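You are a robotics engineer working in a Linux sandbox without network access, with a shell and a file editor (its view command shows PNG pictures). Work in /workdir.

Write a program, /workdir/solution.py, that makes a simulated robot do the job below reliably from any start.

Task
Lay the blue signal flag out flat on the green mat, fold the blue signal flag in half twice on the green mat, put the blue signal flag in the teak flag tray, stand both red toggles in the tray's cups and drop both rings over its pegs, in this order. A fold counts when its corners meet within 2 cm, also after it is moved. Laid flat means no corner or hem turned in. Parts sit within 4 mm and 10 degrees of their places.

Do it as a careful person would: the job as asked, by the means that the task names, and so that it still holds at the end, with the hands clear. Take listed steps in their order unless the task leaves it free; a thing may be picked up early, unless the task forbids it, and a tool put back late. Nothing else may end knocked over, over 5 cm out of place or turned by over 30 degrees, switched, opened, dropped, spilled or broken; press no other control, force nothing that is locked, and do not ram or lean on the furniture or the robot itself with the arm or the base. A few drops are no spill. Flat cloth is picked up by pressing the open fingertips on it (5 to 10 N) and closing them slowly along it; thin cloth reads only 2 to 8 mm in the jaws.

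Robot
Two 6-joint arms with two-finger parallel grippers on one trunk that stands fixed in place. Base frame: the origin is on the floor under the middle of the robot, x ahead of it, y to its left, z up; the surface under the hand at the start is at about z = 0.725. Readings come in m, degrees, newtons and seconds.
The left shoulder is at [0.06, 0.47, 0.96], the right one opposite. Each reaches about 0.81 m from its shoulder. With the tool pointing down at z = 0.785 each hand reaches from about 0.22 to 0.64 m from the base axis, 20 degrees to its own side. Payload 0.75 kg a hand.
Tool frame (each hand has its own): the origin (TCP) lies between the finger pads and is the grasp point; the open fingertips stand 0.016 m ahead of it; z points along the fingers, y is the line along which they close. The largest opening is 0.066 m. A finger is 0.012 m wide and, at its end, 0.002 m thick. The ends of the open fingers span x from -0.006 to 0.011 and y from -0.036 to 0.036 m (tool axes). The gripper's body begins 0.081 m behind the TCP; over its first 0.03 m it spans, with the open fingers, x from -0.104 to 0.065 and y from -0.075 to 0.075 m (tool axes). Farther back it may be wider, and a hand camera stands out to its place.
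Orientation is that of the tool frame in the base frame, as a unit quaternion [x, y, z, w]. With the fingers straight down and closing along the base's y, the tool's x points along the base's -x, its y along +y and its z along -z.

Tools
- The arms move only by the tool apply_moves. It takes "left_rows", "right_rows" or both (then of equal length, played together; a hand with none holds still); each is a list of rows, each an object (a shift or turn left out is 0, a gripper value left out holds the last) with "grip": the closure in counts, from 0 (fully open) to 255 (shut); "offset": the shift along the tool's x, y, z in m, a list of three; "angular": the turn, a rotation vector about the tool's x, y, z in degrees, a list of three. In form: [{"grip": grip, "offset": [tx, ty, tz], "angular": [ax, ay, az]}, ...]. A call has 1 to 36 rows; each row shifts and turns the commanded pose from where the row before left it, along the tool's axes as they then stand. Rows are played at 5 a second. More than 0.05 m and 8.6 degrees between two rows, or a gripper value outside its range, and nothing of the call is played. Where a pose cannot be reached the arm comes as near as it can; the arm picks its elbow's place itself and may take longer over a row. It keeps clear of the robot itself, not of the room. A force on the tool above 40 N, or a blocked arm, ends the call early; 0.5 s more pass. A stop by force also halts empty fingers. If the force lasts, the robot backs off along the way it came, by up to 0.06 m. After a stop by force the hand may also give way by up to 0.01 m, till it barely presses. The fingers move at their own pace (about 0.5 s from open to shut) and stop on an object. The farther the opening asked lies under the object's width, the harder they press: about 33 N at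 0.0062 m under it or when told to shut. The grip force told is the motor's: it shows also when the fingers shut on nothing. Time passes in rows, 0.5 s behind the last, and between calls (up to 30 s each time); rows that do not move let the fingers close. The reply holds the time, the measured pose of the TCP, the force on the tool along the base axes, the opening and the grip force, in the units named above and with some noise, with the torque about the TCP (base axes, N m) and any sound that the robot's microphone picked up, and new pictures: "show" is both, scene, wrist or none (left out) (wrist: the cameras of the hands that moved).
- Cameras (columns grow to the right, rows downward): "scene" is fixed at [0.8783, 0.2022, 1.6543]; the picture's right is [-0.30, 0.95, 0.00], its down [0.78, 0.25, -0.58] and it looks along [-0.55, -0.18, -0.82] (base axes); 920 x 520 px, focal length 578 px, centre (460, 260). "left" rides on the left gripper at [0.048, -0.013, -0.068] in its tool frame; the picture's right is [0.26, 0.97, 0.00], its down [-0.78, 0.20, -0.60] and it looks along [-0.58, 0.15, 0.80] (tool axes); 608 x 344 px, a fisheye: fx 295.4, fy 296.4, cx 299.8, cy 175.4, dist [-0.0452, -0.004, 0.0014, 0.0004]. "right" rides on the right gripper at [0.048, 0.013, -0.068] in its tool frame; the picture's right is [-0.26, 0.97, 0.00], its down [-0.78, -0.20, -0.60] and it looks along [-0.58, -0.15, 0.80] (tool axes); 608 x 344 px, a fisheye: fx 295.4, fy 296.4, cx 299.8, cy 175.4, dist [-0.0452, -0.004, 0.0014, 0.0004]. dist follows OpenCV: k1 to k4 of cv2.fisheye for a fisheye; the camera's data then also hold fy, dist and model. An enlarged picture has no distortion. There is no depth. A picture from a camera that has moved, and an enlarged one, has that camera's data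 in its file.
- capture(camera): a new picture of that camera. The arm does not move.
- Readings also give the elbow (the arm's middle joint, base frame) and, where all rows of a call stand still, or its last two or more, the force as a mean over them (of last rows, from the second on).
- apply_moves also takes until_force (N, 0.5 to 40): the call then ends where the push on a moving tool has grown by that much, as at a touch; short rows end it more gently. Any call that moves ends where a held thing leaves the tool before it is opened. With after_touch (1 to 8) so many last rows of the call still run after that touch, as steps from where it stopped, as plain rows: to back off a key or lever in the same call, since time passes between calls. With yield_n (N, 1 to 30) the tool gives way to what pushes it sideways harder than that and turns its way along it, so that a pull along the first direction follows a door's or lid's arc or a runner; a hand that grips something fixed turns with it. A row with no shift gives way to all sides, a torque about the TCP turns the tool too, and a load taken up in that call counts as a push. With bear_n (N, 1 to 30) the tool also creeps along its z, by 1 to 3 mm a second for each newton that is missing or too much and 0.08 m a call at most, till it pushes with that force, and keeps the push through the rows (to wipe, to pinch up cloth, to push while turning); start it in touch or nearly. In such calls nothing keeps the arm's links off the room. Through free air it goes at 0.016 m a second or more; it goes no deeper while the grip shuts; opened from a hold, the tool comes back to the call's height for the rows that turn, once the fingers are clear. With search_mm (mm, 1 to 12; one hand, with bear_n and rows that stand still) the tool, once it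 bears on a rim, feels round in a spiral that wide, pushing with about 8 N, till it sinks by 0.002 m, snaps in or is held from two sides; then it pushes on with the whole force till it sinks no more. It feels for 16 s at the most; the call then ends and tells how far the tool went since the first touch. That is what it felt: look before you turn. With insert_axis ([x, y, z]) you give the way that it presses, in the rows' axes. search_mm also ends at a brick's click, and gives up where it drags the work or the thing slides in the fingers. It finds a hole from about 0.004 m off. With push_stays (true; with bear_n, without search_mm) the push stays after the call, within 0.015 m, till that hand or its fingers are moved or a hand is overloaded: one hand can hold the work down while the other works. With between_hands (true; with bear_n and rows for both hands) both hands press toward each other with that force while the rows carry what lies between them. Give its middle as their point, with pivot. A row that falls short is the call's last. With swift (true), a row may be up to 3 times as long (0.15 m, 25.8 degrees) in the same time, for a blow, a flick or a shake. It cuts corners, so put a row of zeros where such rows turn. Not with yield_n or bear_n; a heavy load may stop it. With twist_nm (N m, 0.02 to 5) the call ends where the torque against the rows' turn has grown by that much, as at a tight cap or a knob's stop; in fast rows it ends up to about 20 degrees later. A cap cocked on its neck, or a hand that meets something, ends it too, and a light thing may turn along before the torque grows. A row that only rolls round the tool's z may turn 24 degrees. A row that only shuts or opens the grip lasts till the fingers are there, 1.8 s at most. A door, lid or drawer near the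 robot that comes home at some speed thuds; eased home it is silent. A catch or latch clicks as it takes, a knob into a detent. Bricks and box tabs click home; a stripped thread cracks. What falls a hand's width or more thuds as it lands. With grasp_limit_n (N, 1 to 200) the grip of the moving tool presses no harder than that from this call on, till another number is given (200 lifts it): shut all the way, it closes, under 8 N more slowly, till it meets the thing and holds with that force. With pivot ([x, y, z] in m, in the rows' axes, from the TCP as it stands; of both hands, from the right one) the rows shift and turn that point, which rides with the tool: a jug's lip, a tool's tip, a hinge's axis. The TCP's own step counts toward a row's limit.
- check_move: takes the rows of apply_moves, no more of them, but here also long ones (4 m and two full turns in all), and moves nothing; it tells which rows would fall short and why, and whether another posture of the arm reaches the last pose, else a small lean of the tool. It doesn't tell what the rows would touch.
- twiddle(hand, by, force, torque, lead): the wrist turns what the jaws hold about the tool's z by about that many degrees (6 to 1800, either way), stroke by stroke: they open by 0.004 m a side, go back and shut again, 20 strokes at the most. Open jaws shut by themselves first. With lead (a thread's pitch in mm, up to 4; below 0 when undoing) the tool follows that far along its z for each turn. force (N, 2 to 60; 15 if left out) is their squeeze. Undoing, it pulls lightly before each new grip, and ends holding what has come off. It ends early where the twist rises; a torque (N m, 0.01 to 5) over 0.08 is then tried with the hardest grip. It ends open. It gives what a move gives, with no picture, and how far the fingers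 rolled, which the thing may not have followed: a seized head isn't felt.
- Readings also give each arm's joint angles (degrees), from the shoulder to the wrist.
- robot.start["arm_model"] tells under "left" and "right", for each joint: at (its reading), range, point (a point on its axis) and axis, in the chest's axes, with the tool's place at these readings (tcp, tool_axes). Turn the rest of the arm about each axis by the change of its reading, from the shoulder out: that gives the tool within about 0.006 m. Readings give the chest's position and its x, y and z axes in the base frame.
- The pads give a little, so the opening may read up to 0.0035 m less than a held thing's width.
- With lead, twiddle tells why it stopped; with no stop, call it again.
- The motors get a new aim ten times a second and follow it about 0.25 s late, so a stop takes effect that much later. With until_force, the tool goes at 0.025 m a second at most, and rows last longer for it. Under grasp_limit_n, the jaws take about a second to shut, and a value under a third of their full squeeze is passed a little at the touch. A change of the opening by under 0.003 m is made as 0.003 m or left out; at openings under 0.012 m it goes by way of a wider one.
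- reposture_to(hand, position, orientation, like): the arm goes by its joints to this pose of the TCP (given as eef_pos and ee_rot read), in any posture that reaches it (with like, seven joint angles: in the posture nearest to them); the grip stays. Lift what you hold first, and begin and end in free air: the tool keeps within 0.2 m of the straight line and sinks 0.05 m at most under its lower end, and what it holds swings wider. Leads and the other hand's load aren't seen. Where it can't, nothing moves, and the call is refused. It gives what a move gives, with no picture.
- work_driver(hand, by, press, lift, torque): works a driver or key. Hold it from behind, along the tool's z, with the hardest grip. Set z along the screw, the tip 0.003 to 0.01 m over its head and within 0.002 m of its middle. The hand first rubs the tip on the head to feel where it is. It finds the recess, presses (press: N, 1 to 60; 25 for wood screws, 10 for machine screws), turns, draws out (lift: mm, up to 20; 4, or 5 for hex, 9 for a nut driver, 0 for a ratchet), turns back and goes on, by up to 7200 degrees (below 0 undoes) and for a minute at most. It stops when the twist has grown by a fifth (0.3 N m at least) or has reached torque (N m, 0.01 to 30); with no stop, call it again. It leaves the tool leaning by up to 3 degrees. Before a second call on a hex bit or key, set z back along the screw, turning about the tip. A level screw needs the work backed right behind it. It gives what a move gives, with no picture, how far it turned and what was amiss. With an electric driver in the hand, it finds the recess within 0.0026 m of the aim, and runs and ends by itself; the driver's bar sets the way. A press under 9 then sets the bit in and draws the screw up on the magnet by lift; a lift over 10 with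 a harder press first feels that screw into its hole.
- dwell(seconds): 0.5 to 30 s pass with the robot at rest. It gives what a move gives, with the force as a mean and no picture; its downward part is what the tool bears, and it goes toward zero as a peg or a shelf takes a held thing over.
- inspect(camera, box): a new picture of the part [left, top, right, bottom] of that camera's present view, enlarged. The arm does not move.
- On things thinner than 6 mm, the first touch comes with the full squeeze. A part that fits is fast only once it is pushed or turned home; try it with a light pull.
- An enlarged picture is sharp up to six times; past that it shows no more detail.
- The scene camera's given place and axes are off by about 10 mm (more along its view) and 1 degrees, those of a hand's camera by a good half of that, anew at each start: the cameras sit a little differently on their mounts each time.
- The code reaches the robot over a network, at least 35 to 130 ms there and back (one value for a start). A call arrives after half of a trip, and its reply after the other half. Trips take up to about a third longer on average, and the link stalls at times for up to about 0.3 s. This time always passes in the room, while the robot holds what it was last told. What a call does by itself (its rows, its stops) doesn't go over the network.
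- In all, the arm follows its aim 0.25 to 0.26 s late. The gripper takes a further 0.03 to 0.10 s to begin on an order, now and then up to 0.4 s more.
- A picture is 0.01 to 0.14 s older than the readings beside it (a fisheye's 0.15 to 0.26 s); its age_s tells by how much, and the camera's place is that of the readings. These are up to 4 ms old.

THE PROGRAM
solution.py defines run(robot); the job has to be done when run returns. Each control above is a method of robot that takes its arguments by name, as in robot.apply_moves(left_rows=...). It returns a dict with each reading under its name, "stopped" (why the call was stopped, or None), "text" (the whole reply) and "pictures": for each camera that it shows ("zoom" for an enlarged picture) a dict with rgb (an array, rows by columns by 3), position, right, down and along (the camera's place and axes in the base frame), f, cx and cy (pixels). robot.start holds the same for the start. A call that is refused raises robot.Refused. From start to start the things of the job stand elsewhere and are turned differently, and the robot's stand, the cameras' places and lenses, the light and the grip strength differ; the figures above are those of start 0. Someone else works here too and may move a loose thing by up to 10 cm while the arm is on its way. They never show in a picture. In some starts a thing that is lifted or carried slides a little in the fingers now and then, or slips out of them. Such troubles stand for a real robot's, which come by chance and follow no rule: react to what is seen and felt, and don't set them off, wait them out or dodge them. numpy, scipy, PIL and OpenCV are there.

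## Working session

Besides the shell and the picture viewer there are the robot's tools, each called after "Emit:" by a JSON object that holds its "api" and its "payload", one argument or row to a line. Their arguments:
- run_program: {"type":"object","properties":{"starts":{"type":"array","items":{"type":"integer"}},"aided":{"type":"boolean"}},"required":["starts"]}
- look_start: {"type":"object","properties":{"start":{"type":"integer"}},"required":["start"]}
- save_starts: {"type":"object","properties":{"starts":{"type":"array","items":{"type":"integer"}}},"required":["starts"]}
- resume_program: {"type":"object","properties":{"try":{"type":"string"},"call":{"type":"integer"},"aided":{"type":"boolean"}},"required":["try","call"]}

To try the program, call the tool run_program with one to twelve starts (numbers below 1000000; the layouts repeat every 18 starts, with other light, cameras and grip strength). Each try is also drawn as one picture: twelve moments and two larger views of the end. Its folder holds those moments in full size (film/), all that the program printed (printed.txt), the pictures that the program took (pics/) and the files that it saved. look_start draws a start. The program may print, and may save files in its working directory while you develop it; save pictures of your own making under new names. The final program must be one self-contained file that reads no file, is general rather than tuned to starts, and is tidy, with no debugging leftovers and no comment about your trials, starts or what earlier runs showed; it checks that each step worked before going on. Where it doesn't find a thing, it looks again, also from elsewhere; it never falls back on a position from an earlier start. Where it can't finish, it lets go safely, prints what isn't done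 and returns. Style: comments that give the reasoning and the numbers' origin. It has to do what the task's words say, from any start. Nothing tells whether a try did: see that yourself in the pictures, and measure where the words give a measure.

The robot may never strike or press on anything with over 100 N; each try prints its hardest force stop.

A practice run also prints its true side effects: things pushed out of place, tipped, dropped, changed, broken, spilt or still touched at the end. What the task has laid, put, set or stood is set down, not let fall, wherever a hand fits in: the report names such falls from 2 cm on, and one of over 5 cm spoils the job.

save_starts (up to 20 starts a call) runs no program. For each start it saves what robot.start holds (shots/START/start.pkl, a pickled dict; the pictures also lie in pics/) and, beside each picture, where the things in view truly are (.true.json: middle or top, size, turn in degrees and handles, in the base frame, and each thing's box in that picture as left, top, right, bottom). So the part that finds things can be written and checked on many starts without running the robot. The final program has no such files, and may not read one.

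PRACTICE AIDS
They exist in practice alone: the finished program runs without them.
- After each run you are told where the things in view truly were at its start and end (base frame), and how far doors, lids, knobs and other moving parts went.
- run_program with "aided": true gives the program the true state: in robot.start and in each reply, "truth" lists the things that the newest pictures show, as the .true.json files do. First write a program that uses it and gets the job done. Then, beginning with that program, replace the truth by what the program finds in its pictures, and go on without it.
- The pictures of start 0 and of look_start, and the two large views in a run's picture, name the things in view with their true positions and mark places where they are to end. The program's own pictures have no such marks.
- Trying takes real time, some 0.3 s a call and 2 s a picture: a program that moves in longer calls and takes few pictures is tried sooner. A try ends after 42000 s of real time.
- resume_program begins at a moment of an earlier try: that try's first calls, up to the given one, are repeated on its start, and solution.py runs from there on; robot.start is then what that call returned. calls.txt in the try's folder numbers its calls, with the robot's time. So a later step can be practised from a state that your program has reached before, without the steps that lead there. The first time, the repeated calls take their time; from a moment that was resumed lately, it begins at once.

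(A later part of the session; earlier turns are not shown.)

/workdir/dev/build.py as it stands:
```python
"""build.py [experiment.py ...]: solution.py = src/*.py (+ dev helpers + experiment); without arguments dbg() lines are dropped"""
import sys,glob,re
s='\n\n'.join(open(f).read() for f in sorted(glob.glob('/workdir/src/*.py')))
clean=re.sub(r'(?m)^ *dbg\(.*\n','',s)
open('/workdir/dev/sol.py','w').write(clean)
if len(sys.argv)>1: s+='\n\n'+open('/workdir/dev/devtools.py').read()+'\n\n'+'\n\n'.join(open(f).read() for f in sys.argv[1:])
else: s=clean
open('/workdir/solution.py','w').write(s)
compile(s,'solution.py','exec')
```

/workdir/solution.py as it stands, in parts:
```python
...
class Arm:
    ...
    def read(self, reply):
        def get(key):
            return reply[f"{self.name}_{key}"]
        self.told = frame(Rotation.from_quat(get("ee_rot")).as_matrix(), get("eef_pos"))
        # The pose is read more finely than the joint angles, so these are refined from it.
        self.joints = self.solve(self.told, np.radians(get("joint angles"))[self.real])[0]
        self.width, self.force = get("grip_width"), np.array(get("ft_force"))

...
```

```bash
cd /workdir; cat src/65_fold.py src/60_flag.py
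```

```text
# ---------------------------------------------------------------- folding the flag

# Both folds are made alike: the middle line is pinched up, the two halves hang down
# side by side, and a quick swing lays them down trailing behind the hand. So the
# corners meet by symmetry, and no fingertip has to part one thin layer from another.

FOLD_LINE = 0.33       # where the first fold is laid down: the hands stay clear of the platform
# One row each: the way still to go, the height, and how far the hand leans the way it goes.
# The way shrinks faster than the height, so the hems touch down trailing and do not roll under.
FIRST_SWING = [(0.113, 0.115, 22), (0.032, 0.052, 16), (0.006, 0.025, 9), (0.0, 0.014, 6)]
SECOND_SWING = [(0.16, 0.13, 20), (0.07, 0.058, 4), (0.035, 0.022, -8)]
# The lift before the second swing: the share of the way to the swing's start, and the height.
SECOND_LIFT = [(0, 0.02), (0, 0.06), (0.05, 0.11), (0.2, 0.155), (0.45, 0.185), (0.72, 0.198), (0.92, 0.198),
               (1, 0.19)]


def swing(rig, rows):
    """Play one pose a row, fast enough for the hanging cloth to trail as it lands."""
    rig.run({arm: arm.line(poses, [1] * len(poses)) for arm, poses in rows.items()}, swift=True, free=False)


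def first_fold(rig, corners, place):
    """Double the flat flag, far hem on near hem. Tells whether the hands kept their hold."""
    arms, opening, force, goals = rig.arms, 0.044, 9.0, {}
    # The pinches are made a little beyond the middle, by as much as brings the corners level in the
    # end: the far left one curls up and so falls short, the far right one is drawn out under the rest.
    for arm, near, far, beyond in zip(arms, corners, corners[::-1], (0.0005, 0.005)):
        along, length = unit(far.point - near.point), np.linalg.norm(far.point - near.point)
        inward = -arm.side * np.cross(UP, along)
        spot = near.point + (min(length, FLAG[0]) / 2 + beyond) * along + 0.016 * inward
        goals[arm] = tips_at(spot, leaning(arm, [spot + UP * 0.04], bearing(inward), 5))
    rig.travel(lifted(goals, 0.04), 0.05, jaws={arm: opening for arm in arms})
    press(rig, goals, force, {arm: opening for arm in arms}, 0.006)
    dbg('aim', rig, goals)
    pinch(rig, goals, force, opening)
    dbg('pinched', rig)
    taken = {arm: arm.pose for arm in arms}
    span = min(np.linalg.norm(tips_of(taken[rig.left]) - tips_of(taken[rig.right])) + 0.003, FLAG[1] - 0.034)
    # Each half hangs 0.128 m, and its hem clears the mat by 33 mm when the swing begins.
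    height, start = (FLAG[0] - opening) / 2 + 0.033, FOLD_LINE + 0.258

    def hands(x, height, tilt):
        return {arm: tips_at([x, place[1] + arm.side * span / 2, TABLE + height],
                             tilted(attitude(-arm.side * 90, 5), -AHEAD, tilt)) for arm in arms}

    def by_arm(steps):
        return {arm: [step[arm] for step in steps] for arm in arms}

    if take_up(rig, arms):
        x = np.mean([tips_of(T)[0] for T in taken.values()])
        rig.move(by_arm([lifted(taken, 0.03), hands(x, height, 0), hands(start, height, 25)]), 0.12, rest=3)
    if not has_cloth(arms):
        release(rig, lifted(taken, 0.012))
        return False
    # The swing stops 30 mm short; the slow rest of the way draws the layers straight.
    swing(rig, by_arm([hands(FOLD_LINE + 0.03 + way, height, tilt) for way, height, tilt in FIRST_SWING]))
    release(rig, hands(FOLD_LINE, 0.006, -22))
    return True


def open_corners(rig, outline):
    """The points of the doubled flag's left and right open corners, or None if it does not lie straight."""
    expected = {rig.left: outline[3], rig.right: outline[2]}
    views = rig.peer({arm: tips_at(c.spot(0.015, 0.0, 0.062), attitude(bearing(c.inward), 12))
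                      for arm, c in expected.items()}, 0.05, jaws={arm: JAW for arm in expected})
    dbg('keep', rig, 'layers', *views.values())
    left, right = (c.seen(views[arm], lengths=(0.08, 0.07)) for arm, c in expected.items())
    if left and right and abs(np.linalg.norm(left.point - right.point) - FLAG[1]) < 0.014:
        return left.point, right.point
    return None


def set_astride(rig, arm, goal, force, opening):
    """Bear on the flag with the fingertips within 2 mm of their goal across it, for that counts twice."""
    aim = goal
    for attempt in range(3):
        press(rig, {arm: aim}, force, {arm: opening}, 0.012)
        miss = (tips_of(arm.pose) - tips_of(goal)) * [1, 1, 0]
        dbg('aim2', rig, arm, goal)
        if abs(miss[1]) < 0.002 or attempt == 2:
            return miss
        aim = shifted(aim, -0.6 * miss)
        let_up(rig, [arm])


def pinch_middle(rig, arm, spot, R):
    """Pinch up both layers of the doubled flag at this spot on its middle line.

    One stroke of the jaws often leaves the lower layer behind, so a first one
    only gathers a low ruck, and the second one takes that along.
    Returns the width that is then left to hang down.
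    """
    opening, gather, force, goal = JAW - 0.001, 0.03, 10.0, tips_at(spot, R)
    miss = set_astride(rig, arm, goal, force, opening)
    stroke(rig, {arm: goal}, force, {arm: closing(opening, opening - gather)})
    dbg('clamp', rig, arm, 0, 0)
    # The fingertips stay low while they open, or they would come down unevenly on the ruck's flanks.
    rig.run({arm: [arm.joints] * 2}, push={arm: -UP})
    goal = tips_at(tips_of(arm.pose) - miss, R)
    rig.move({arm: shifted(goal, UP * 0.009)}, 0.04)
    rig.hold([arm], 3, jaws={arm: opening})
    rig.move({arm: shifted(goal, UP * 0.005)}, 0.03)
    rig.move({arm: goal}, 0.03, free=False)
    bear(rig, [arm], force)
    dbg('aim', rig, {arm: goal})
    dbg('clamp', rig, arm, 0, 0)
    pinch(rig, {arm: goal}, force, opening)
    take_up(rig, [arm])
    dbg('clamp', rig, arm, 0, 0)
    return FLAG[1] - gather - opening


def second_fold(rig, mat, arm, left, right):
    """Double the flag again, given its open corners. Returns where it then lies, or None."""
    yaw = bearing(left - right) - 90
    # The pinch is near the middle of the doubled flag's depth, so that it hangs straight.
    spot = (left + right) / 2 - 0.06 * heading(yaw) + 0.004 * LEFT
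    R = leaning(arm, [spot + UP * 0.05], yaw)
    rig.travel({arm: tips_at(spot + UP * 0.05, R), rig.other(arm): resting_place(rig.other(arm))}, 0.07,
               jaws={arm: JAW - 0.001})
    # The swing is made for what one pinch leaves hanging, and shrinks with that.
    scale = pinch_middle(rig, arm, spot, R) / (FLAG[1] - JAW)
    taken, lean, stride = tips_of(arm.pose), lean_of(R), (1 + scale) / 2 * LEFT

    def hand(xy, height, tilt, askew=0.0):
        def pose(give):
            R = tilted(attitude(askew * yaw, askew * lean), -LEFT, tilt - arm.side * give)
            return tips_at(at(xy, TABLE + max(height * scale, min(height, 0.022))), R)
        return pose(first_good(range(0, 50, 2), lambda give: arm.stretch(pose(give)) < REACH - 0.01))

    # The fold is laid down well on the mat, where this arm reaches both ends of the 0.275 m swing.
    end = at([max(0.365, mat.place[0] - 0.085), -0.05 if arm is rig.left else -0.15], TABLE)
    rows = [hand(taken + share * (end + 0.275 * stride - taken), height, share * 30, 1 - share)
            for share, height in SECOND_LIFT]
    rows += [hand(end + way * stride, height, tilt) for way, height, tilt in SECOND_SWING]
    # Given time, the hanging layers would sag apart; so lift and swing are one motion.
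    if has_cloth([arm]):
        swing(rig, {arm: rows})
    if not has_cloth([arm]):
        release(rig, {arm: shifted(arm.pose, UP * 0.01)})
        return None
    release(rig, {arm: hand(end, 0.008, -22)}, 0.02, 0.055)
    dbg('shape', rig, 'FOLD2')
    return end + 0.075 * stride


def fold_flag(rig, mat, keeper):
    """Lay the flag flat and fold it twice; returns where the folded flag lies."""
    retire(rig, rig.arms)
    place = choose_place(rig, mat)
    for _ in range(4):
        keeper.find()
        keeper.make_room(0.32, place[1] - FLAG[1] / 2 - 0.012)
        if first_fold(rig, lay_flat(rig, mat, place), place):
            break
    else:
        raise Trouble("the flag slips from the fingers")
    dbg('pairs', rig, 'FOLD1')
    # The roll of the fold takes up some cloth, so the open hems lie 117 mm beyond the fingers.
    outline = corners_from([at([FOLD_LINE + 0.049, place[1]] + way[:2] * [0.068, FLAG[1] / 2], TABLE)
                            for way in DIAGONALS])
    arm = rig.right if place[1] < 0 else rig.left
    for _ in range(6):
        corners = open_corners(rig, outline)
        middle = corners and second_fold(rig, mat, arm, *corners)
        if middle is not None:
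            bundle = folded_flag(rig, middle)
            dbg('log', 'folded size', mm(np.ptp(bundle.points, axis=0)))
            if np.ptp(bundle.points, axis=0).max() < 0.6 * FLAG[1]:
                join_corners(rig, bundle, TABLE, fresh=True)
                return bundle.middle
        # A ruck is drawn out as it was from the flat flag; both layers go with the fingertips.
        survey = Survey(rig, mat, outline)
        if survey.corners:
            spread(rig, survey, [FOLD_LINE - 0.019, place[1]], 0.08)
    raise Trouble("the second fold does not come about")


# ---------------------------------------------------------------- bringing the corners together

# The fingertips come down on a slant, which strokes curled tips outward instead of folding them in:
# the height, the way still to go outward, and the speed.
SLANT = [(0.04, 0.014, 0.15), (0.02, 0.014, 0.07), (0.009, 0.007, 0.04), (0.0005, 0.0, 0.03)]


def folded_flag(rig, middle):
    """The folded flag as the right hand sees it about here."""
    arm = rig.right
    for turned in (-45, 0, -90):
        # The fingers hide least when they are nearly shut, and turned away from the flag's corners.
        view = rig.peer({arm: lookout(arm, middle, 0.29, turned, -5), rig.left: resting_place(rig.left)},
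                        jaws={arm: 0.012})[arm]
        dbg('keep', rig, 'bundle', view)
        bundle = Bundle(view, middle)
        if bundle.corner is not None:
            return bundle
        if len(bundle.points):
            middle = bundle.middle
    raise Trouble("the folded flag is not to be found")


def view_tips(rig, arm, near, out):
    """The white and the blue tips of the folded flag's corners near a point, from close by."""
    # The left hand looks at them from outside, the right one over the flag.
    point, room = near + UP * 0.06 - arm.side * 0.005 * out, np.array([0.07, 0.07, 0])
    pose = tips_at(point, leaning(arm, [point], bearing(-arm.side * out), 12))
    view = rig.peer({arm: pose, rig.other(arm): resting_place(rig.other(arm))}, 0.06, jaws={arm: JAW})[arm]
    zoom = rig.close_up(arm, view, box_corners(near - room, near + room))
    dbg('keep', rig, 'tips', view, zoom)
    return loose_corners(zoom, near, out)


def squeeze(rig, arm, first, second, out):
    """Set a fingertip on each of two corners and shut the jaws; returns where the corners then lie.

    Each corner swings about the flag's middle. The hand draws outward meanwhile,
    or the cloth would only buckle and spring back.
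    """
    apart, square = np.linalg.norm(first - second), unit(np.cross(first - second, UP))
    force, opening = 9.0, np.clip(apart + 0.006, 0.026, JAW)
    # Corners that the jaws cannot span are taken farther in, where they are wider.
    spot, pull = (first + second) / 2 - max(0.009, (apart - 0.048) / 2) * out, 0.4 * opening * out
    R = leaning(arm, [spot + pull + UP * 0.03], bearing(-arm.side * square * np.sign(square @ out)), 10)
    # A leaning fingertip touches with the edge that lies 8.5 mm off the tool's axis.
    goal = tips_at(at(spot - 0.0085 * R[:, 0], spot[2]), R)
    dbg('squeezing', rig, arm, opening, out, R, spot)
    for height, back, speed in SLANT:
        rig.move({arm: shifted(resting(goal), UP * height - out * back)}, speed, free=back > 0,
                 jaws={arm: opening})
    bear(rig, [arm], force)
    stroke(rig, {arm: goal}, force, {arm: [[opening]]})
    dbg('aim', rig, {arm: goal})
    dbg('shape', rig, 'down')
    start = tips_of(arm.pose)
    for share in np.linspace(0, 1, 4 if opening > 0.03 else 3)[1:]:
        width = opening + share * (0.003 - opening)
        if rig.move({arm: tips_at(at(start + share * pull, tips_of(arm.pose)[2]), R)}, 0.03,
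                    push={arm: force * (0.4 * out - UP)}, jaws={arm: width})["stopped"]:
            arm.push = np.zeros(3)
            bear(rig, [arm], force)
        stroke(rig, {arm: goal}, force, {arm: [[width]]})
    rig.run({arm: [arm.joints] * 2}, push={arm: -UP}, jaws={arm: 0.012})
    rig.move({arm: [shifted(arm.pose, UP * h) for h in (0.004, 0.008, 0.035)]}, 0.1)
    dbg('shape', rig, 'SQ')
    return (first + second) / 2 + pull


def widest_pair(tips, out):
    """The two tips that lie farthest apart side by side, or None.

    A squeeze does not help corners that lie one behind the other.
    """
    def gap(pair):
        return abs((pair[0] - pair[1]) @ np.cross(UP, out))
    pairs = [pair for pair in itertools.combinations(tips, 2)
             if gap(pair) > max(0.6 * abs((pair[0] - pair[1]) @ out), 0.009)]
    return max(pairs, key=gap, default=None)


def join_corners(rig, bundle, level, fresh=False):
    """See that the folded flag's four corners meet; it lies on this level.

    A fresh fold is squeezed at least once, for a tip may lie hidden under the white strip.
    """
    near, out, apart = at(bundle.corner, level), bundle.out, None
    for squeezes_left in (3, 2, 1, 0):
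        # The left hand works square to its arm here, so it gains no reach by leaning.
        outside = tips_at(near + 0.02 * out + UP * 0.04, attitude(bearing(-out) - 20, 10))
        arm = rig.left if rig.left.stretch(outside) < REACH - 0.008 else rig.right
        whites, blues = view_tips(rig, arm, near, out)
        # Farther off than a fold or a squeeze leaves a corner, there is only the other end of a hem.
        blues = [tip for tip in blues if np.linalg.norm(tip - whites[0]) < (0.075 if fresh else 0.05)]
        dbg('tips', rig, near, whites, blues)
        if not whites:
            bundle = folded_flag(rig, bundle.middle)
            near, out = at(bundle.corner, level), bundle.out
            continue
        apart = max(np.linalg.norm(a - b) for a, b in itertools.product(whites + blues, repeat=2))
        pair = widest_pair(whites + blues, out)
        if fresh and pair is None:
            pair = whites[0], whites[0] + 0.018 * np.cross(UP, out) - 0.007 * out
        # Curled tips stand up to 12 mm above the lowest, which leaves 16 of the 20 mm allowed.
        if pair is None or not squeezes_left or apart < 0.016 and not fresh:
            break
        # The uppermost tip curls up and trails unseen on the white one below, so a fingertip lands behind it.
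        pair = [tip - 0.008 * out * any(tip is white for white in whites) for tip in pair]
        near, fresh = squeeze(rig, arm, *pair, out), False
    if apart is None:
        raise Trouble("the flag's corners are not to be seen")
    # A raised tip seems up to 15 mm farther off than it is.
    if apart > 0.035:
        raise Trouble("the flag's corners do not meet")
    if apart > 0.02:
        print(f"The flag's corners may not quite meet: they seem {apart * 1000:.0f} mm apart.")


# ---------------------------------------------------------------- putting the flag into the tray

def scoop(rig, edge, yaw):
    """Take all layers at the second fold: one fingertip holds them down, the other slides under."""
    arm, opening, force = rig.right, 0.056, 6.0

    def axes(yaw):
        return leaning(arm, [edge + UP * 0.05 + heading(yaw + 90) * (opening - 0.012)], yaw)
    # Far to the left the hand rather turns outward than leans by over 16 degrees.
    yaw = first_good([yaw, yaw + 15, yaw + 30], lambda yaw: lean_of(axes(yaw)) < 17)
    across = heading(yaw + 90)
    goal = dipped(tips_at(edge + across * (opening / 2 - 0.012), axes(yaw)), -across, 0.0007, opening)
    rig.travel({arm: shifted(goal, UP * 0.06)}, 0.07, jaws={arm: opening})
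    press(rig, {arm: goal}, force, {arm: opening}, 0.025)
    stroke(rig, {arm: goal}, force, {arm: [[opening]]})
    rig.move({arm: tips_at(tips_of(arm.pose) + across * (opening - 0.005) / 2, goal[:3, :3])}, 0.016,
             push={arm: -force * UP}, jaws={arm: 0}, rest=2)
    rig.run({arm: [arm.joints]}, push={arm: -UP})
    dbg('shape', rig, 'scooped')
    return has_cloth([arm])


def stow_flag(rig, keeper, middle):
    """Draw the folded flag by its fold over the tray's left wall, till all of it lies inside."""
    arm = rig.right
    for _ in range(5):
        tray = keeper.find()
        bundle = folded_flag(rig, middle)
        middle, inside = bundle.middle, tray.holds(bundle.points, 0.003).mean()
        dbg('log', 'bundle', mm(middle[:2]), 'inside', inside.round(3))
        dbg('shape', rig, 'seen')
        if inside > 0.99:
            return join_corners(rig, bundle, TABLE + Tray.FLOOR)
        yaw = tray.yaw if inside > 0.2 else 0.0
        own = (bundle.points - middle) @ turn(UP * np.radians(yaw))
        edge = middle + heading(yaw + 90) * own[np.abs(own[:, 0]) < 0.015, 1].min()
        edge[2] += Tray.FLOOR * tray.holds(edge)
        if scoop(rig, edge, yaw):
            # Left of the tray's middle, height, and how far the hand leans the way it goes.
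            steps = [(0.16, 0.07, 20), (0.06, 0.055, 20), (-0.06, 0.035, 5), (-0.06, 0.016, 0)]
            now = apply(inverse(tray.pose), tips_of(arm.pose))[1]
            path = [tips_at(tray.world([Tray.INSIDE[0], min(left, now), height]),
                            tilted(attitude(tray.yaw), -tray.pose[:3, 1], tilt))
                    for left, height, tilt in steps]
            rig.move({arm: [shifted(arm.pose, UP * 0.03)] + path}, 0.1)
            dbg('shape', rig, 'in')
            middle = at(tips_of(arm.pose), TABLE) + 0.08 * tray.pose[:3, 1]
        rig.hold([arm], 2, jaws={arm: 0.024})
    raise Trouble("the flag does not go into the tray")
# ---------------------------------------------------------------- spreading the flag

AHEAD, LEFT = np.array([1.0, 0.0, 0.0]), np.array([0.0, 1.0, 0.0])


def choose_place(rig, mat):
    """Where to spread the flag, as (near hem, middle line): on the mat and clear of the board."""
    things = wooden_things(rig.look(rig.scene))
    board = [part[:, 1].min() for part in things if part[:, 1].min() > mat.place[1]]
    clutter = min(board, default=mat.place[1] + MAT[1] / 2) - 0.012
    room = (MAT[1] - FLAG[1]) / 2 - 0.012
    # Both hands reach best near the robot's middle line, but one of them has to reach the flag's middle.
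    best = 0.03 if mat.place[1] > 0.02 else -0.03
    middle = min(np.clip(best, mat.place[1] - room, mat.place[1] + room), clutter - FLAG[1] / 2)
    return np.array([mat.place[0] - FLAG[0] / 2 + 0.005, max(middle, mat.place[1] - room)])


def flat_corners(place):
    return corners_from([at(place + [FLAG[0] / 2, 0] + way[:2] * FLAG / 2, TABLE) for way in DIAGONALS])


def view_sides(rig, corners):
    """Each hand's picture of its side of the flag."""
    hems = {rig.left: (corners[0], corners[3]), rig.right: (corners[1], corners[2])}

    def poses(apart):
        return {arm: lookout(arm, (a.spot(0.02, 0.05) + b.spot(0, 0.05)) / 2 + apart * arm.side * LEFT,
                             0.28, -arm.side * 100) for arm, (a, b) in hems.items()}
    # Over a flag that is bunched up, the two hands would meet.
    apart = first_good(np.arange(0, 0.16, 0.01), lambda apart: hand_gap(*poses(apart).values()) > 0.03)
    return rig.peer(poses(apart), jaws={arm: JAW for arm in hems})


def shortfalls(corners):
    """How much shorter than the flag's own its left, near, right and far hems measure."""
    points = np.array([corner.point for corner in corners])
    return np.tile(FLAG, 2) - np.linalg.norm(points - np.roll(points, 1, 0), axis=1)


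class Survey:
    """The flag as the hands see it from both sides; its corners are None if they do not."""

    def __init__(self, rig, mat, expected):
        views, sides = view_sides(rig, expected), [rig.left, rig.right, rig.right, rig.left]
        dbg('keep', rig, 'sides', *views.values())
        middle = np.mean([corner.point for corner in expected], axis=0)
        self.borders = {arm: Border(view, middle + LEFT * arm.side * 0.13, np.array([0.24, 0.16]), 0.001, mat)
                        for arm, view in views.items()}
        tips = [self.borders[arm].extreme(way) for arm, way in zip(sides, DIAGONALS)]
        self.corners, self.flat = None, False
        if any(tip is None for tip in tips):
            return
        self.corners = corners_from(tips)
        self.width = self.borders[rig.left].extreme(LEFT)[1] - self.borders[rig.right].extreme(-LEFT)[1]
        # The far left tip curls up and so seems to lie 6 mm farther off than it does.
        self.short = shortfalls(self.corners) + [0.006, 0, 0.002, 0]
        exact = [corner.seen(views[arm], 0.04, (0.14, 0.08)) for corner, arm in zip(self.corners, sides)]
        dbg('corners', rig, 'outer', self.corners)
        dbg('corners', rig, 'exact', exact)
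        # A corner that is turned in would leave a gap; one that only curls up moves 12 mm at most.
        whole = all(corner is None or np.linalg.norm(tip - corner.point) < 0.016
                    for tip, corner in zip(tips, exact))
        exact = corners_from([tip if corner is None else corner.point for tip, corner in zip(tips, exact)])
        # The old pleats leave waves that take up some 15 mm of the width even when it is drawn taut.
        across = np.abs(shortfalls(exact)[1::2])
        dbg('log', 'short', mm(self.short), mm(across), whole, 'width', mm(self.width))
        if whole and self.short[::2].max() < 0.011 and across.max() < 0.026 and across.sum() < 0.04:
            self.corners, self.flat = exact, True


def spread(rig, survey, place, station):
    """Press on both side hems and draw them to where they belong.

    The station counts from the near corners, or back from the far ones if it is negative.
    """
    force, opening, goals, hems, ends = 9.0, 0.054, {}, {}, {}
    pair = survey.corners[:2] if station > 0 else survey.corners[:1:-1]
    # On the left the fingers have to stay on the white strip, clear of the pleats.
    for arm, corner, inset in zip(rig.arms, pair, (0.013, 0.022)):
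        out = arm.side * np.sign(station) * np.cross(UP, corner.along)
        first, second = (corner.spot(abs(station) + s * opening, 0) for s in (-0.5, 0.5))
        first, second = (p + out * survey.borders[arm].bulge(p, out) for p in (first, second))
        hems[arm] = (first + second) / 2, arm.side * np.sign(station) * unit(np.cross(UP, second - first))
        spot = hems[arm][0] - inset * hems[arm][1]
        goals[arm] = tips_at(spot, leaning(arm, [spot + UP * 0.05], bearing(-hems[arm][1]), 15))
    rig.travel(lifted(goals, 0.05), 0.05)
    press(rig, goals, force, {arm: opening for arm in goals}, 0.008)
    for arm, (hem, out) in hems.items():
        # Taut cloth would rise in a ridge between the hands, so each leaves 5 mm of slack.
        y = place[1] + arm.side * (FLAG[1] / 2 - 0.005 - (hem - tips_of(arm.pose)) @ out)
        end = at([place[0] + 0.004 + station % FLAG[0], y], TABLE)
        ends[arm] = tips_at(end, leaning(arm, [end], -arm.side * 90, 15))
    drag(rig, ends, force, opening)
    let_up(rig, rig.arms)


def draw_out(rig, survey, place, arm):
    """Pull a ruck out of this arm's side: the other hand takes the near hem, this one the far hem."""
    force, other = 6.0, rig.other(arm)
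    near, far = survey.corners[::3] if arm is rig.left else survey.corners[1:3]
    # The other hand reaches 0.16 m across the robot's middle line.
    inset = max(0.04, arm.side * near.point[1] - 0.16)
    own, opposite = survey.short[::2] if arm is rig.left else survey.short[2::-2]
    gain = own + (opposite - own) * inset / FLAG[1] - 0.003
    back = np.clip(near.point[0] - place[0], 0, gain)
    spots = {other: near.spot(0.025, inset), arm: far.spot(0.03, inset)}
    ways = {other: -back * near.along, arm: (gain - back) * near.along}
    goals = {a: tips_at(p, leaning(a, [p + UP * 0.05, p + ways[a]], a.outward(p), 6))
             for a, p in spots.items()}
    # The hands go there and back in turn, for their ways cross.
    for a in (arm, other):
        rig.travel({a: shifted(goals[a], UP * 0.05)}, 0.05, jaws={a: 0.02})
    press(rig, goals, force, {a: 0.02 for a in goals}, 0.008)
    drag(rig, {a: shifted(a.pose, ways[a]) for a in goals}, force, 0.02)
    let_up(rig, rig.arms)
    retire(rig, [other])


def lay_flat(rig, mat, place):
    """Bring the flag to lie flat at the place, and return its corners."""
    expected, target = None, place + [FLAG[0] / 2, 0]
    for _ in range(7):
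        if expected is None:
            retire(rig, rig.arms)
            expected = rough_flag(rig, mat) or flat_corners(place)
        survey = Survey(rig, mat, expected)
        dbg('state', rig, f'flat={survey.flat}', [])
        if survey.corners is None:
            expected = None
            continue
        middle = np.mean([corner.point for corner in survey.corners], axis=0)[:2]
        if survey.flat and np.abs(middle - target).max() < 0.025:
            return survey.corners
        left, near, right, far = survey.short
        if survey.width < FLAG[1] - 0.06 or survey.flat:
            # From the middle on, a pleat overhangs the white strip, and no fingertip may catch that.
            spread(rig, survey, place, 0.121)
        elif 0.011 < max(left, right) < 0.06 and max(near, far) < 0.04:
            # On a side that is shorter still, the two hands would meet.
            draw_out(rig, survey, place, rig.left if left > right else rig.right)
        else:
            # The end is taken that is drawn in most, from the sides or toward the middle.
            spread(rig, survey, place, 0.07 if near - far + 2 * (middle[0] - target[0]) > 0 else -0.07)
        expected = flat_corners(place)
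    raise Trouble("the flag does not lie flat")
```

```bash
cd /workdir; cat src/45_flag_sight.py | sed -n '100,177p'; cat src/40_touch.py
```

```text
class Bundle:
    """The twice folded flag in a picture, about here.

    It has the points that its blue covers (none if it is not seen), the place of
    its open corners, and the way out from its middle to them.
    """

    def __init__(self, view, middle):
        plan = Plan(view, middle, 0.24, TABLE + 0.012, 0.002)
        rgb = smooth(plan.rgb)
        blue = blobs(closed(opened(is_blue(rgb), 1) & view.shows(plan.points), 3), 1500)
        self.points, self.corner = plan.points[blue[0]] if blue else [], None
        if not blue:
            return
        self.middle = at(self.points.mean(0), TABLE)
        white = opened(is_white(rgb), 2) & ndimage.binary_dilation(blue[0], iterations=5)
        seams = blobs(closed(white, 2), 60)
        if seams:
            # The corners are at the far end of the strip, which lies left of the flag's white patch.
            seam = max((plan.points[part] for part in seams), key=lambda points: points[:, 1].mean())
            along = np.linalg.svd(seam - seam.mean(0), full_matrices=False)[2][0]
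            along *= np.sign(along[0])
            self.corner = at(seam[np.argmax(seam @ along)] + 0.016 * np.cross(UP, along), TABLE)
            self.out = unit(unit(self.corner - self.middle) + heading(bearing(along) + 45))


def sharp_corners(plan, mask, span, out):
    """Where the outline of a mask turns sharply within this span and points about this way."""
    found, n = [], round(span / plan.step)
    for contour in cv2.findContours(mask.astype(np.uint8), cv2.RETR_EXTERNAL, cv2.CHAIN_APPROX_NONE)[0]:
        if len(contour) < 12 * n:
            continue
        points = plan.world(ndimage.gaussian_filter1d(contour[:, 0].astype(float), 1.0, axis=0, mode="wrap"))
        before, after = unit(points - np.roll(points, n, 0)), unit(np.roll(points, -n, 0) - points)
        sharpness = np.degrees(np.arctan2(0.05 - np.cross(before, after)[:, 2], np.sum(before * after, 1)))
        ways = unit(before - after)
        keep = (sharpness > 50) & (sharpness == ndimage.maximum_filter1d(sharpness, 2 * n + 1, mode="wrap"))
        found += [(p, w) for p, w in zip(points[keep], ways[keep]) if w @ out > 0.45]
    return found


def loose_corners(view, near, out):
    """The tips of the folded flag's corners near a point, as lists of the white and the blue ones.

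    out is the way from the flag's middle to them. The white ones lie on top; a blue
    one shows only where it stands out from under them.
    """
    plan = Plan(view, near, 0.085, near[2] + 0.005, 0.0003)
    rgb = smooth(plan.rgb, 0.8)
    r, g, b = channels(rgb)
    clear = view.shows(plan.points, 1)
    white = opened(is_white(rgb) & clear, 2)
    # A thin tip is paler than the cloth beside it; so is the sheen on a finger, but that lies apart.
    blue = (b > 1.15 * np.maximum(r, g)) & ndimage.binary_dilation(is_blue(rgb), iterations=10) & clear
    ground = (is_green(rgb) | is_wood(rgb)) & clear
    cloth = max(blobs(closed(white | blue, 2), 5000), key=lambda part: blue[part].sum(), default=blue)
    inner = ndimage.binary_erosion(clear, iterations=15)

    def share(mask, point):
        return sample(mask.astype(float), plan.cells([point]))[0]

    def tips(mask, span):
        return [(p, way) for p, way in sharp_corners(plan, mask, span, out) if share(inner, p) > 0.5]
    whites = [p for p, way in tips(closed(white & cloth, 3), 0.003)
              if share(ground | blue, p + 0.002 * way) > 0.5 and np.linalg.norm(p - near) < 0.04]
    blues = [p for p, way in tips(cloth, 0.002)
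             if share(ground, p + 0.002 * way) > 0.5 and share(blue, p - 0.0012 * way) > 0.5]
    blunt = white & cloth & (np.linalg.norm(plan.points - near, axis=-1) < 0.04)
    if not blunt.any():
        return [], []
    # A tip that has been pressed blunt is still the white that lies farthest out.
    lead = max(whites or plan.points[blunt][::5], key=lambda p: p @ out)
    # All corners are about equally far from the flag's middle; what lies well behind is a ripple in a hem.
    whites = [p for p in whites or [lead] if (lead - p) @ out < 0.012]
    blues = [p for p in blues if (lead - p) @ out < 0.017 + 0.35 * abs((lead - p) @ np.cross(UP, out))]
    return [[at(p, near[2]) for p in tips] for tips in (whites, blues)]
# ---------------------------------------------------------------- handling cloth

def tilted(R, way, degrees):
    """Tool axes turned so that the top of the hand leans the given way."""
    return turn(np.cross(UP, way) * np.radians(degrees)) @ R


def leaning(arm, points, yaw, least=0):
    """Tool axes that lean toward the bearing yaw just enough for the fingertips to reach the points."""
    return attitude(yaw, first_good(range(least, 38, 2), lambda lean: all(
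        arm.stretch(tips_at(point, attitude(yaw, lean))) < REACH - 0.005 for point in points)))


def rolled(T, angle):
    """The pose with the line between its fingertips so many radians off level."""
    axis = unit(np.cross(T[:3, 1], UP))
    return tips_at(tips_of(T), turn(axis * (angle - np.arcsin(T[2, 1]))) @ T[:3, :3])


def resting(T):
    """The pose raised so that the lowest edge of leaning fingertips is where their middle was."""
    return shifted(T, -UP * min(x * T[2, 0] for x in (-0.0035, 0.0085)))


def press(rig, goals, force, openings, clear):
    """Set the fingertips down on their goals, aiming from so far above, and bear on them."""
    goals = {arm: resting(T) for arm, T in goals.items()}
    rig.move(lifted(goals, clear + 0.02), 0.2, jaws=openings)
    rig.home_in(goals, (clear + 0.008, clear))
    rig.move(lifted(goals, 0.0005), 0.04, free=False)
    bear(rig, list(goals), force)


def bear(rig, arms, force):
    """Push straight down until each hand feels this force."""
    asked = {arm: force for arm in arms}
    for _ in range(4):
        rig.run({arm: [arm.joints] * 2 for arm in arms}, rest=1,
                push={arm: -UP * f for arm, f in asked.items()})
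        # On the way down the joints' friction adds about 2 N to the reading.
        felt = {arm: arm.force[2] - 2.0 for arm in arms}
        if all(-0.2 < f / force - 1 < 0.7 for f in felt.values()):
            return
        asked = {arm: np.clip(asked[arm] + 0.5 * (force - felt[arm]), 0.6 * force, 1.6 * force)
                 for arm in arms}


def let_up(rig, arms):
    """Take the push off first, so that the fingertips rise without plucking at the cloth."""
    rig.run({arm: [arm.joints] * 2 for arm in arms}, push={arm: -UP for arm in arms})
    rig.move({arm: [shifted(arm.pose, UP * h) for h in (0.004, 0.008, 0.035)] for arm in arms}, 0.1)


def levelling(arm, slope):
    """The command that gives the line between the fingertips this slope, by the wrist alone."""
    T, axes, _ = arm.chain(arm.joints + arm.offsets)
    step = np.linalg.solve(axes[3:].T, (slope - np.arcsin(T[2, 1])) * unit(np.cross(T[:3, 1], UP)))
    lead = step + STICTION[3:] * np.clip(step / 0.003, -1, 1)
    return np.r_[arm.command[:3], (arm.joints + arm.bend(arm.joints, arm.push))[3:] + lead]


def stroke(rig, goals, force, stages):
    """Slide the bearing fingertips through stages of openings; each stage lists those of its rows.

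    Half a degree of slope would lift one fingertip off the cloth, so it is
    corrected between the stages.
    """
    slopes = {arm: np.arcsin(T[2, 1]) for arm, T in goals.items()}
    for stage in zip(*(stages[arm] for arm in goals)):
        for _ in range(3):
            reply = rig.play({arm: [levelling(arm, slopes[arm])] * len(stage[0]) for arm in goals},
                             {arm: 255 * (1 - np.array(w) / JAW) for arm, w in zip(goals, stage)})
            dbg('stroke', rig, goals, slopes)
            if not reply["stopped"]:
                break
            # Cloth that creeps under the pads can read as a slip, which ends the call and the push.
            for arm in goals:
                arm.push = np.zeros(3)
            stage = [w[-1:] for w in stage]
            bear(rig, list(goals), force)


def closing(wide, narrow):
    """The stages for a slow stroke of the jaws; they take no smaller steps than 3 mm."""
    widths = np.linspace(wide, narrow, int((wide - narrow) / 0.0032) + 1)[1:]
    return [[wide]] + np.array_split(widths, min(4, len(widths) // 2))


def pinch(rig, goals, force, opening):
    """Shut the bearing fingers slowly; a ridge of cloth rises between them."""
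    # The gripper takes no small steps at all under 12 mm.
    stroke(rig, goals, force, {arm: closing(opening, 0.013) + [[0, 0, 0]] for arm in goals})


def has_cloth(arms):
    """Empty jaws read no opening at all, a ridge of this cloth 1.5 mm and more."""
    return all(arm.width > 0.0006 for arm in arms)


def take_up(rig, arms):
    """Take the push off after a pinch and firm the grip; tells whether there is cloth in it."""
    rig.run({arm: [arm.joints] for arm in arms}, push={arm: -UP for arm in arms}, grasp_limit_n=20)
    dbg('grip', rig, arms)
    return has_cloth(arms)


def release(rig, poses, opening=0.015, back=0.045):
    """Lower the cloth to these poses, open and draw the fingers off it along their length."""
    rig.move(poses, 0.06, grasp_limit_n=200)
    rig.hold(list(poses), 2, jaws={arm: opening for arm in poses})
    rig.move({arm: shifted(T, -back * T[:3, 2]) for arm, T in poses.items()}, 0.08)


def dipped(T, way, dip, opening):
    """The pose with the fingertip on the given side lower than the other one by dip."""
    return rolled(T, -dip / opening * np.sign(T[:3, 1] @ way))


def drag(rig, goals, force, opening):
    """Slide the bearing fingertips to new places; the cloth goes with them."""
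    def to_go(arm):
        return (tips_of(goals[arm]) - tips_of(arm.pose)) * [1, 1, 0]
    ways = {arm: to_go(arm) / (np.linalg.norm(to_go(arm)) + 0.004) for arm in goals}
    ends = {arm: tips_at(tips_of(arm.pose) + to_go(arm) - 0.01 * ways[arm], T[:3, :3])
            for arm, T in goals.items()}
    for share in (0.25, 0.45, 1):
        # A fingertip that does not bear lets the cloth ruck up under it.
        stroke(rig, goals, force, {arm: [[opening]] for arm in goals})
        # The cloth's friction on the mat is about half of the push.
        if rig.move({arm: between(arm.pose, ends[arm], share) for arm in goals}, 0.05,
                    push={arm: force * (0.5 * ways[arm] - UP) for arm in goals})["stopped"]:
            return
    dbg('stroke', rig, goals, {arm: 0 for arm in goals})
    # The soft arms run on or lag by some millimetres, so the rest of the way is measured.
    steps = {arm: arm.solve(shifted(arm.pose, to_go(arm)), arm.joints + arm.offsets)[0]
             - arm.offsets - arm.joints for arm in goals}
    rig.play({arm: [arm.command + share * steps[arm] for share in (0.5, 1)] for arm in goals})
    dbg('aim', rig, goals)
```

```bash
cd /workdir; rm -rf src_066; cp -r src src_066; python3 dev/build.py; cp solution.py dev/final_066.py; grep -c dbg solution.py; python3 -c "import ast;ast.parse(open('solution.py').read())"
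```

```text
0
```

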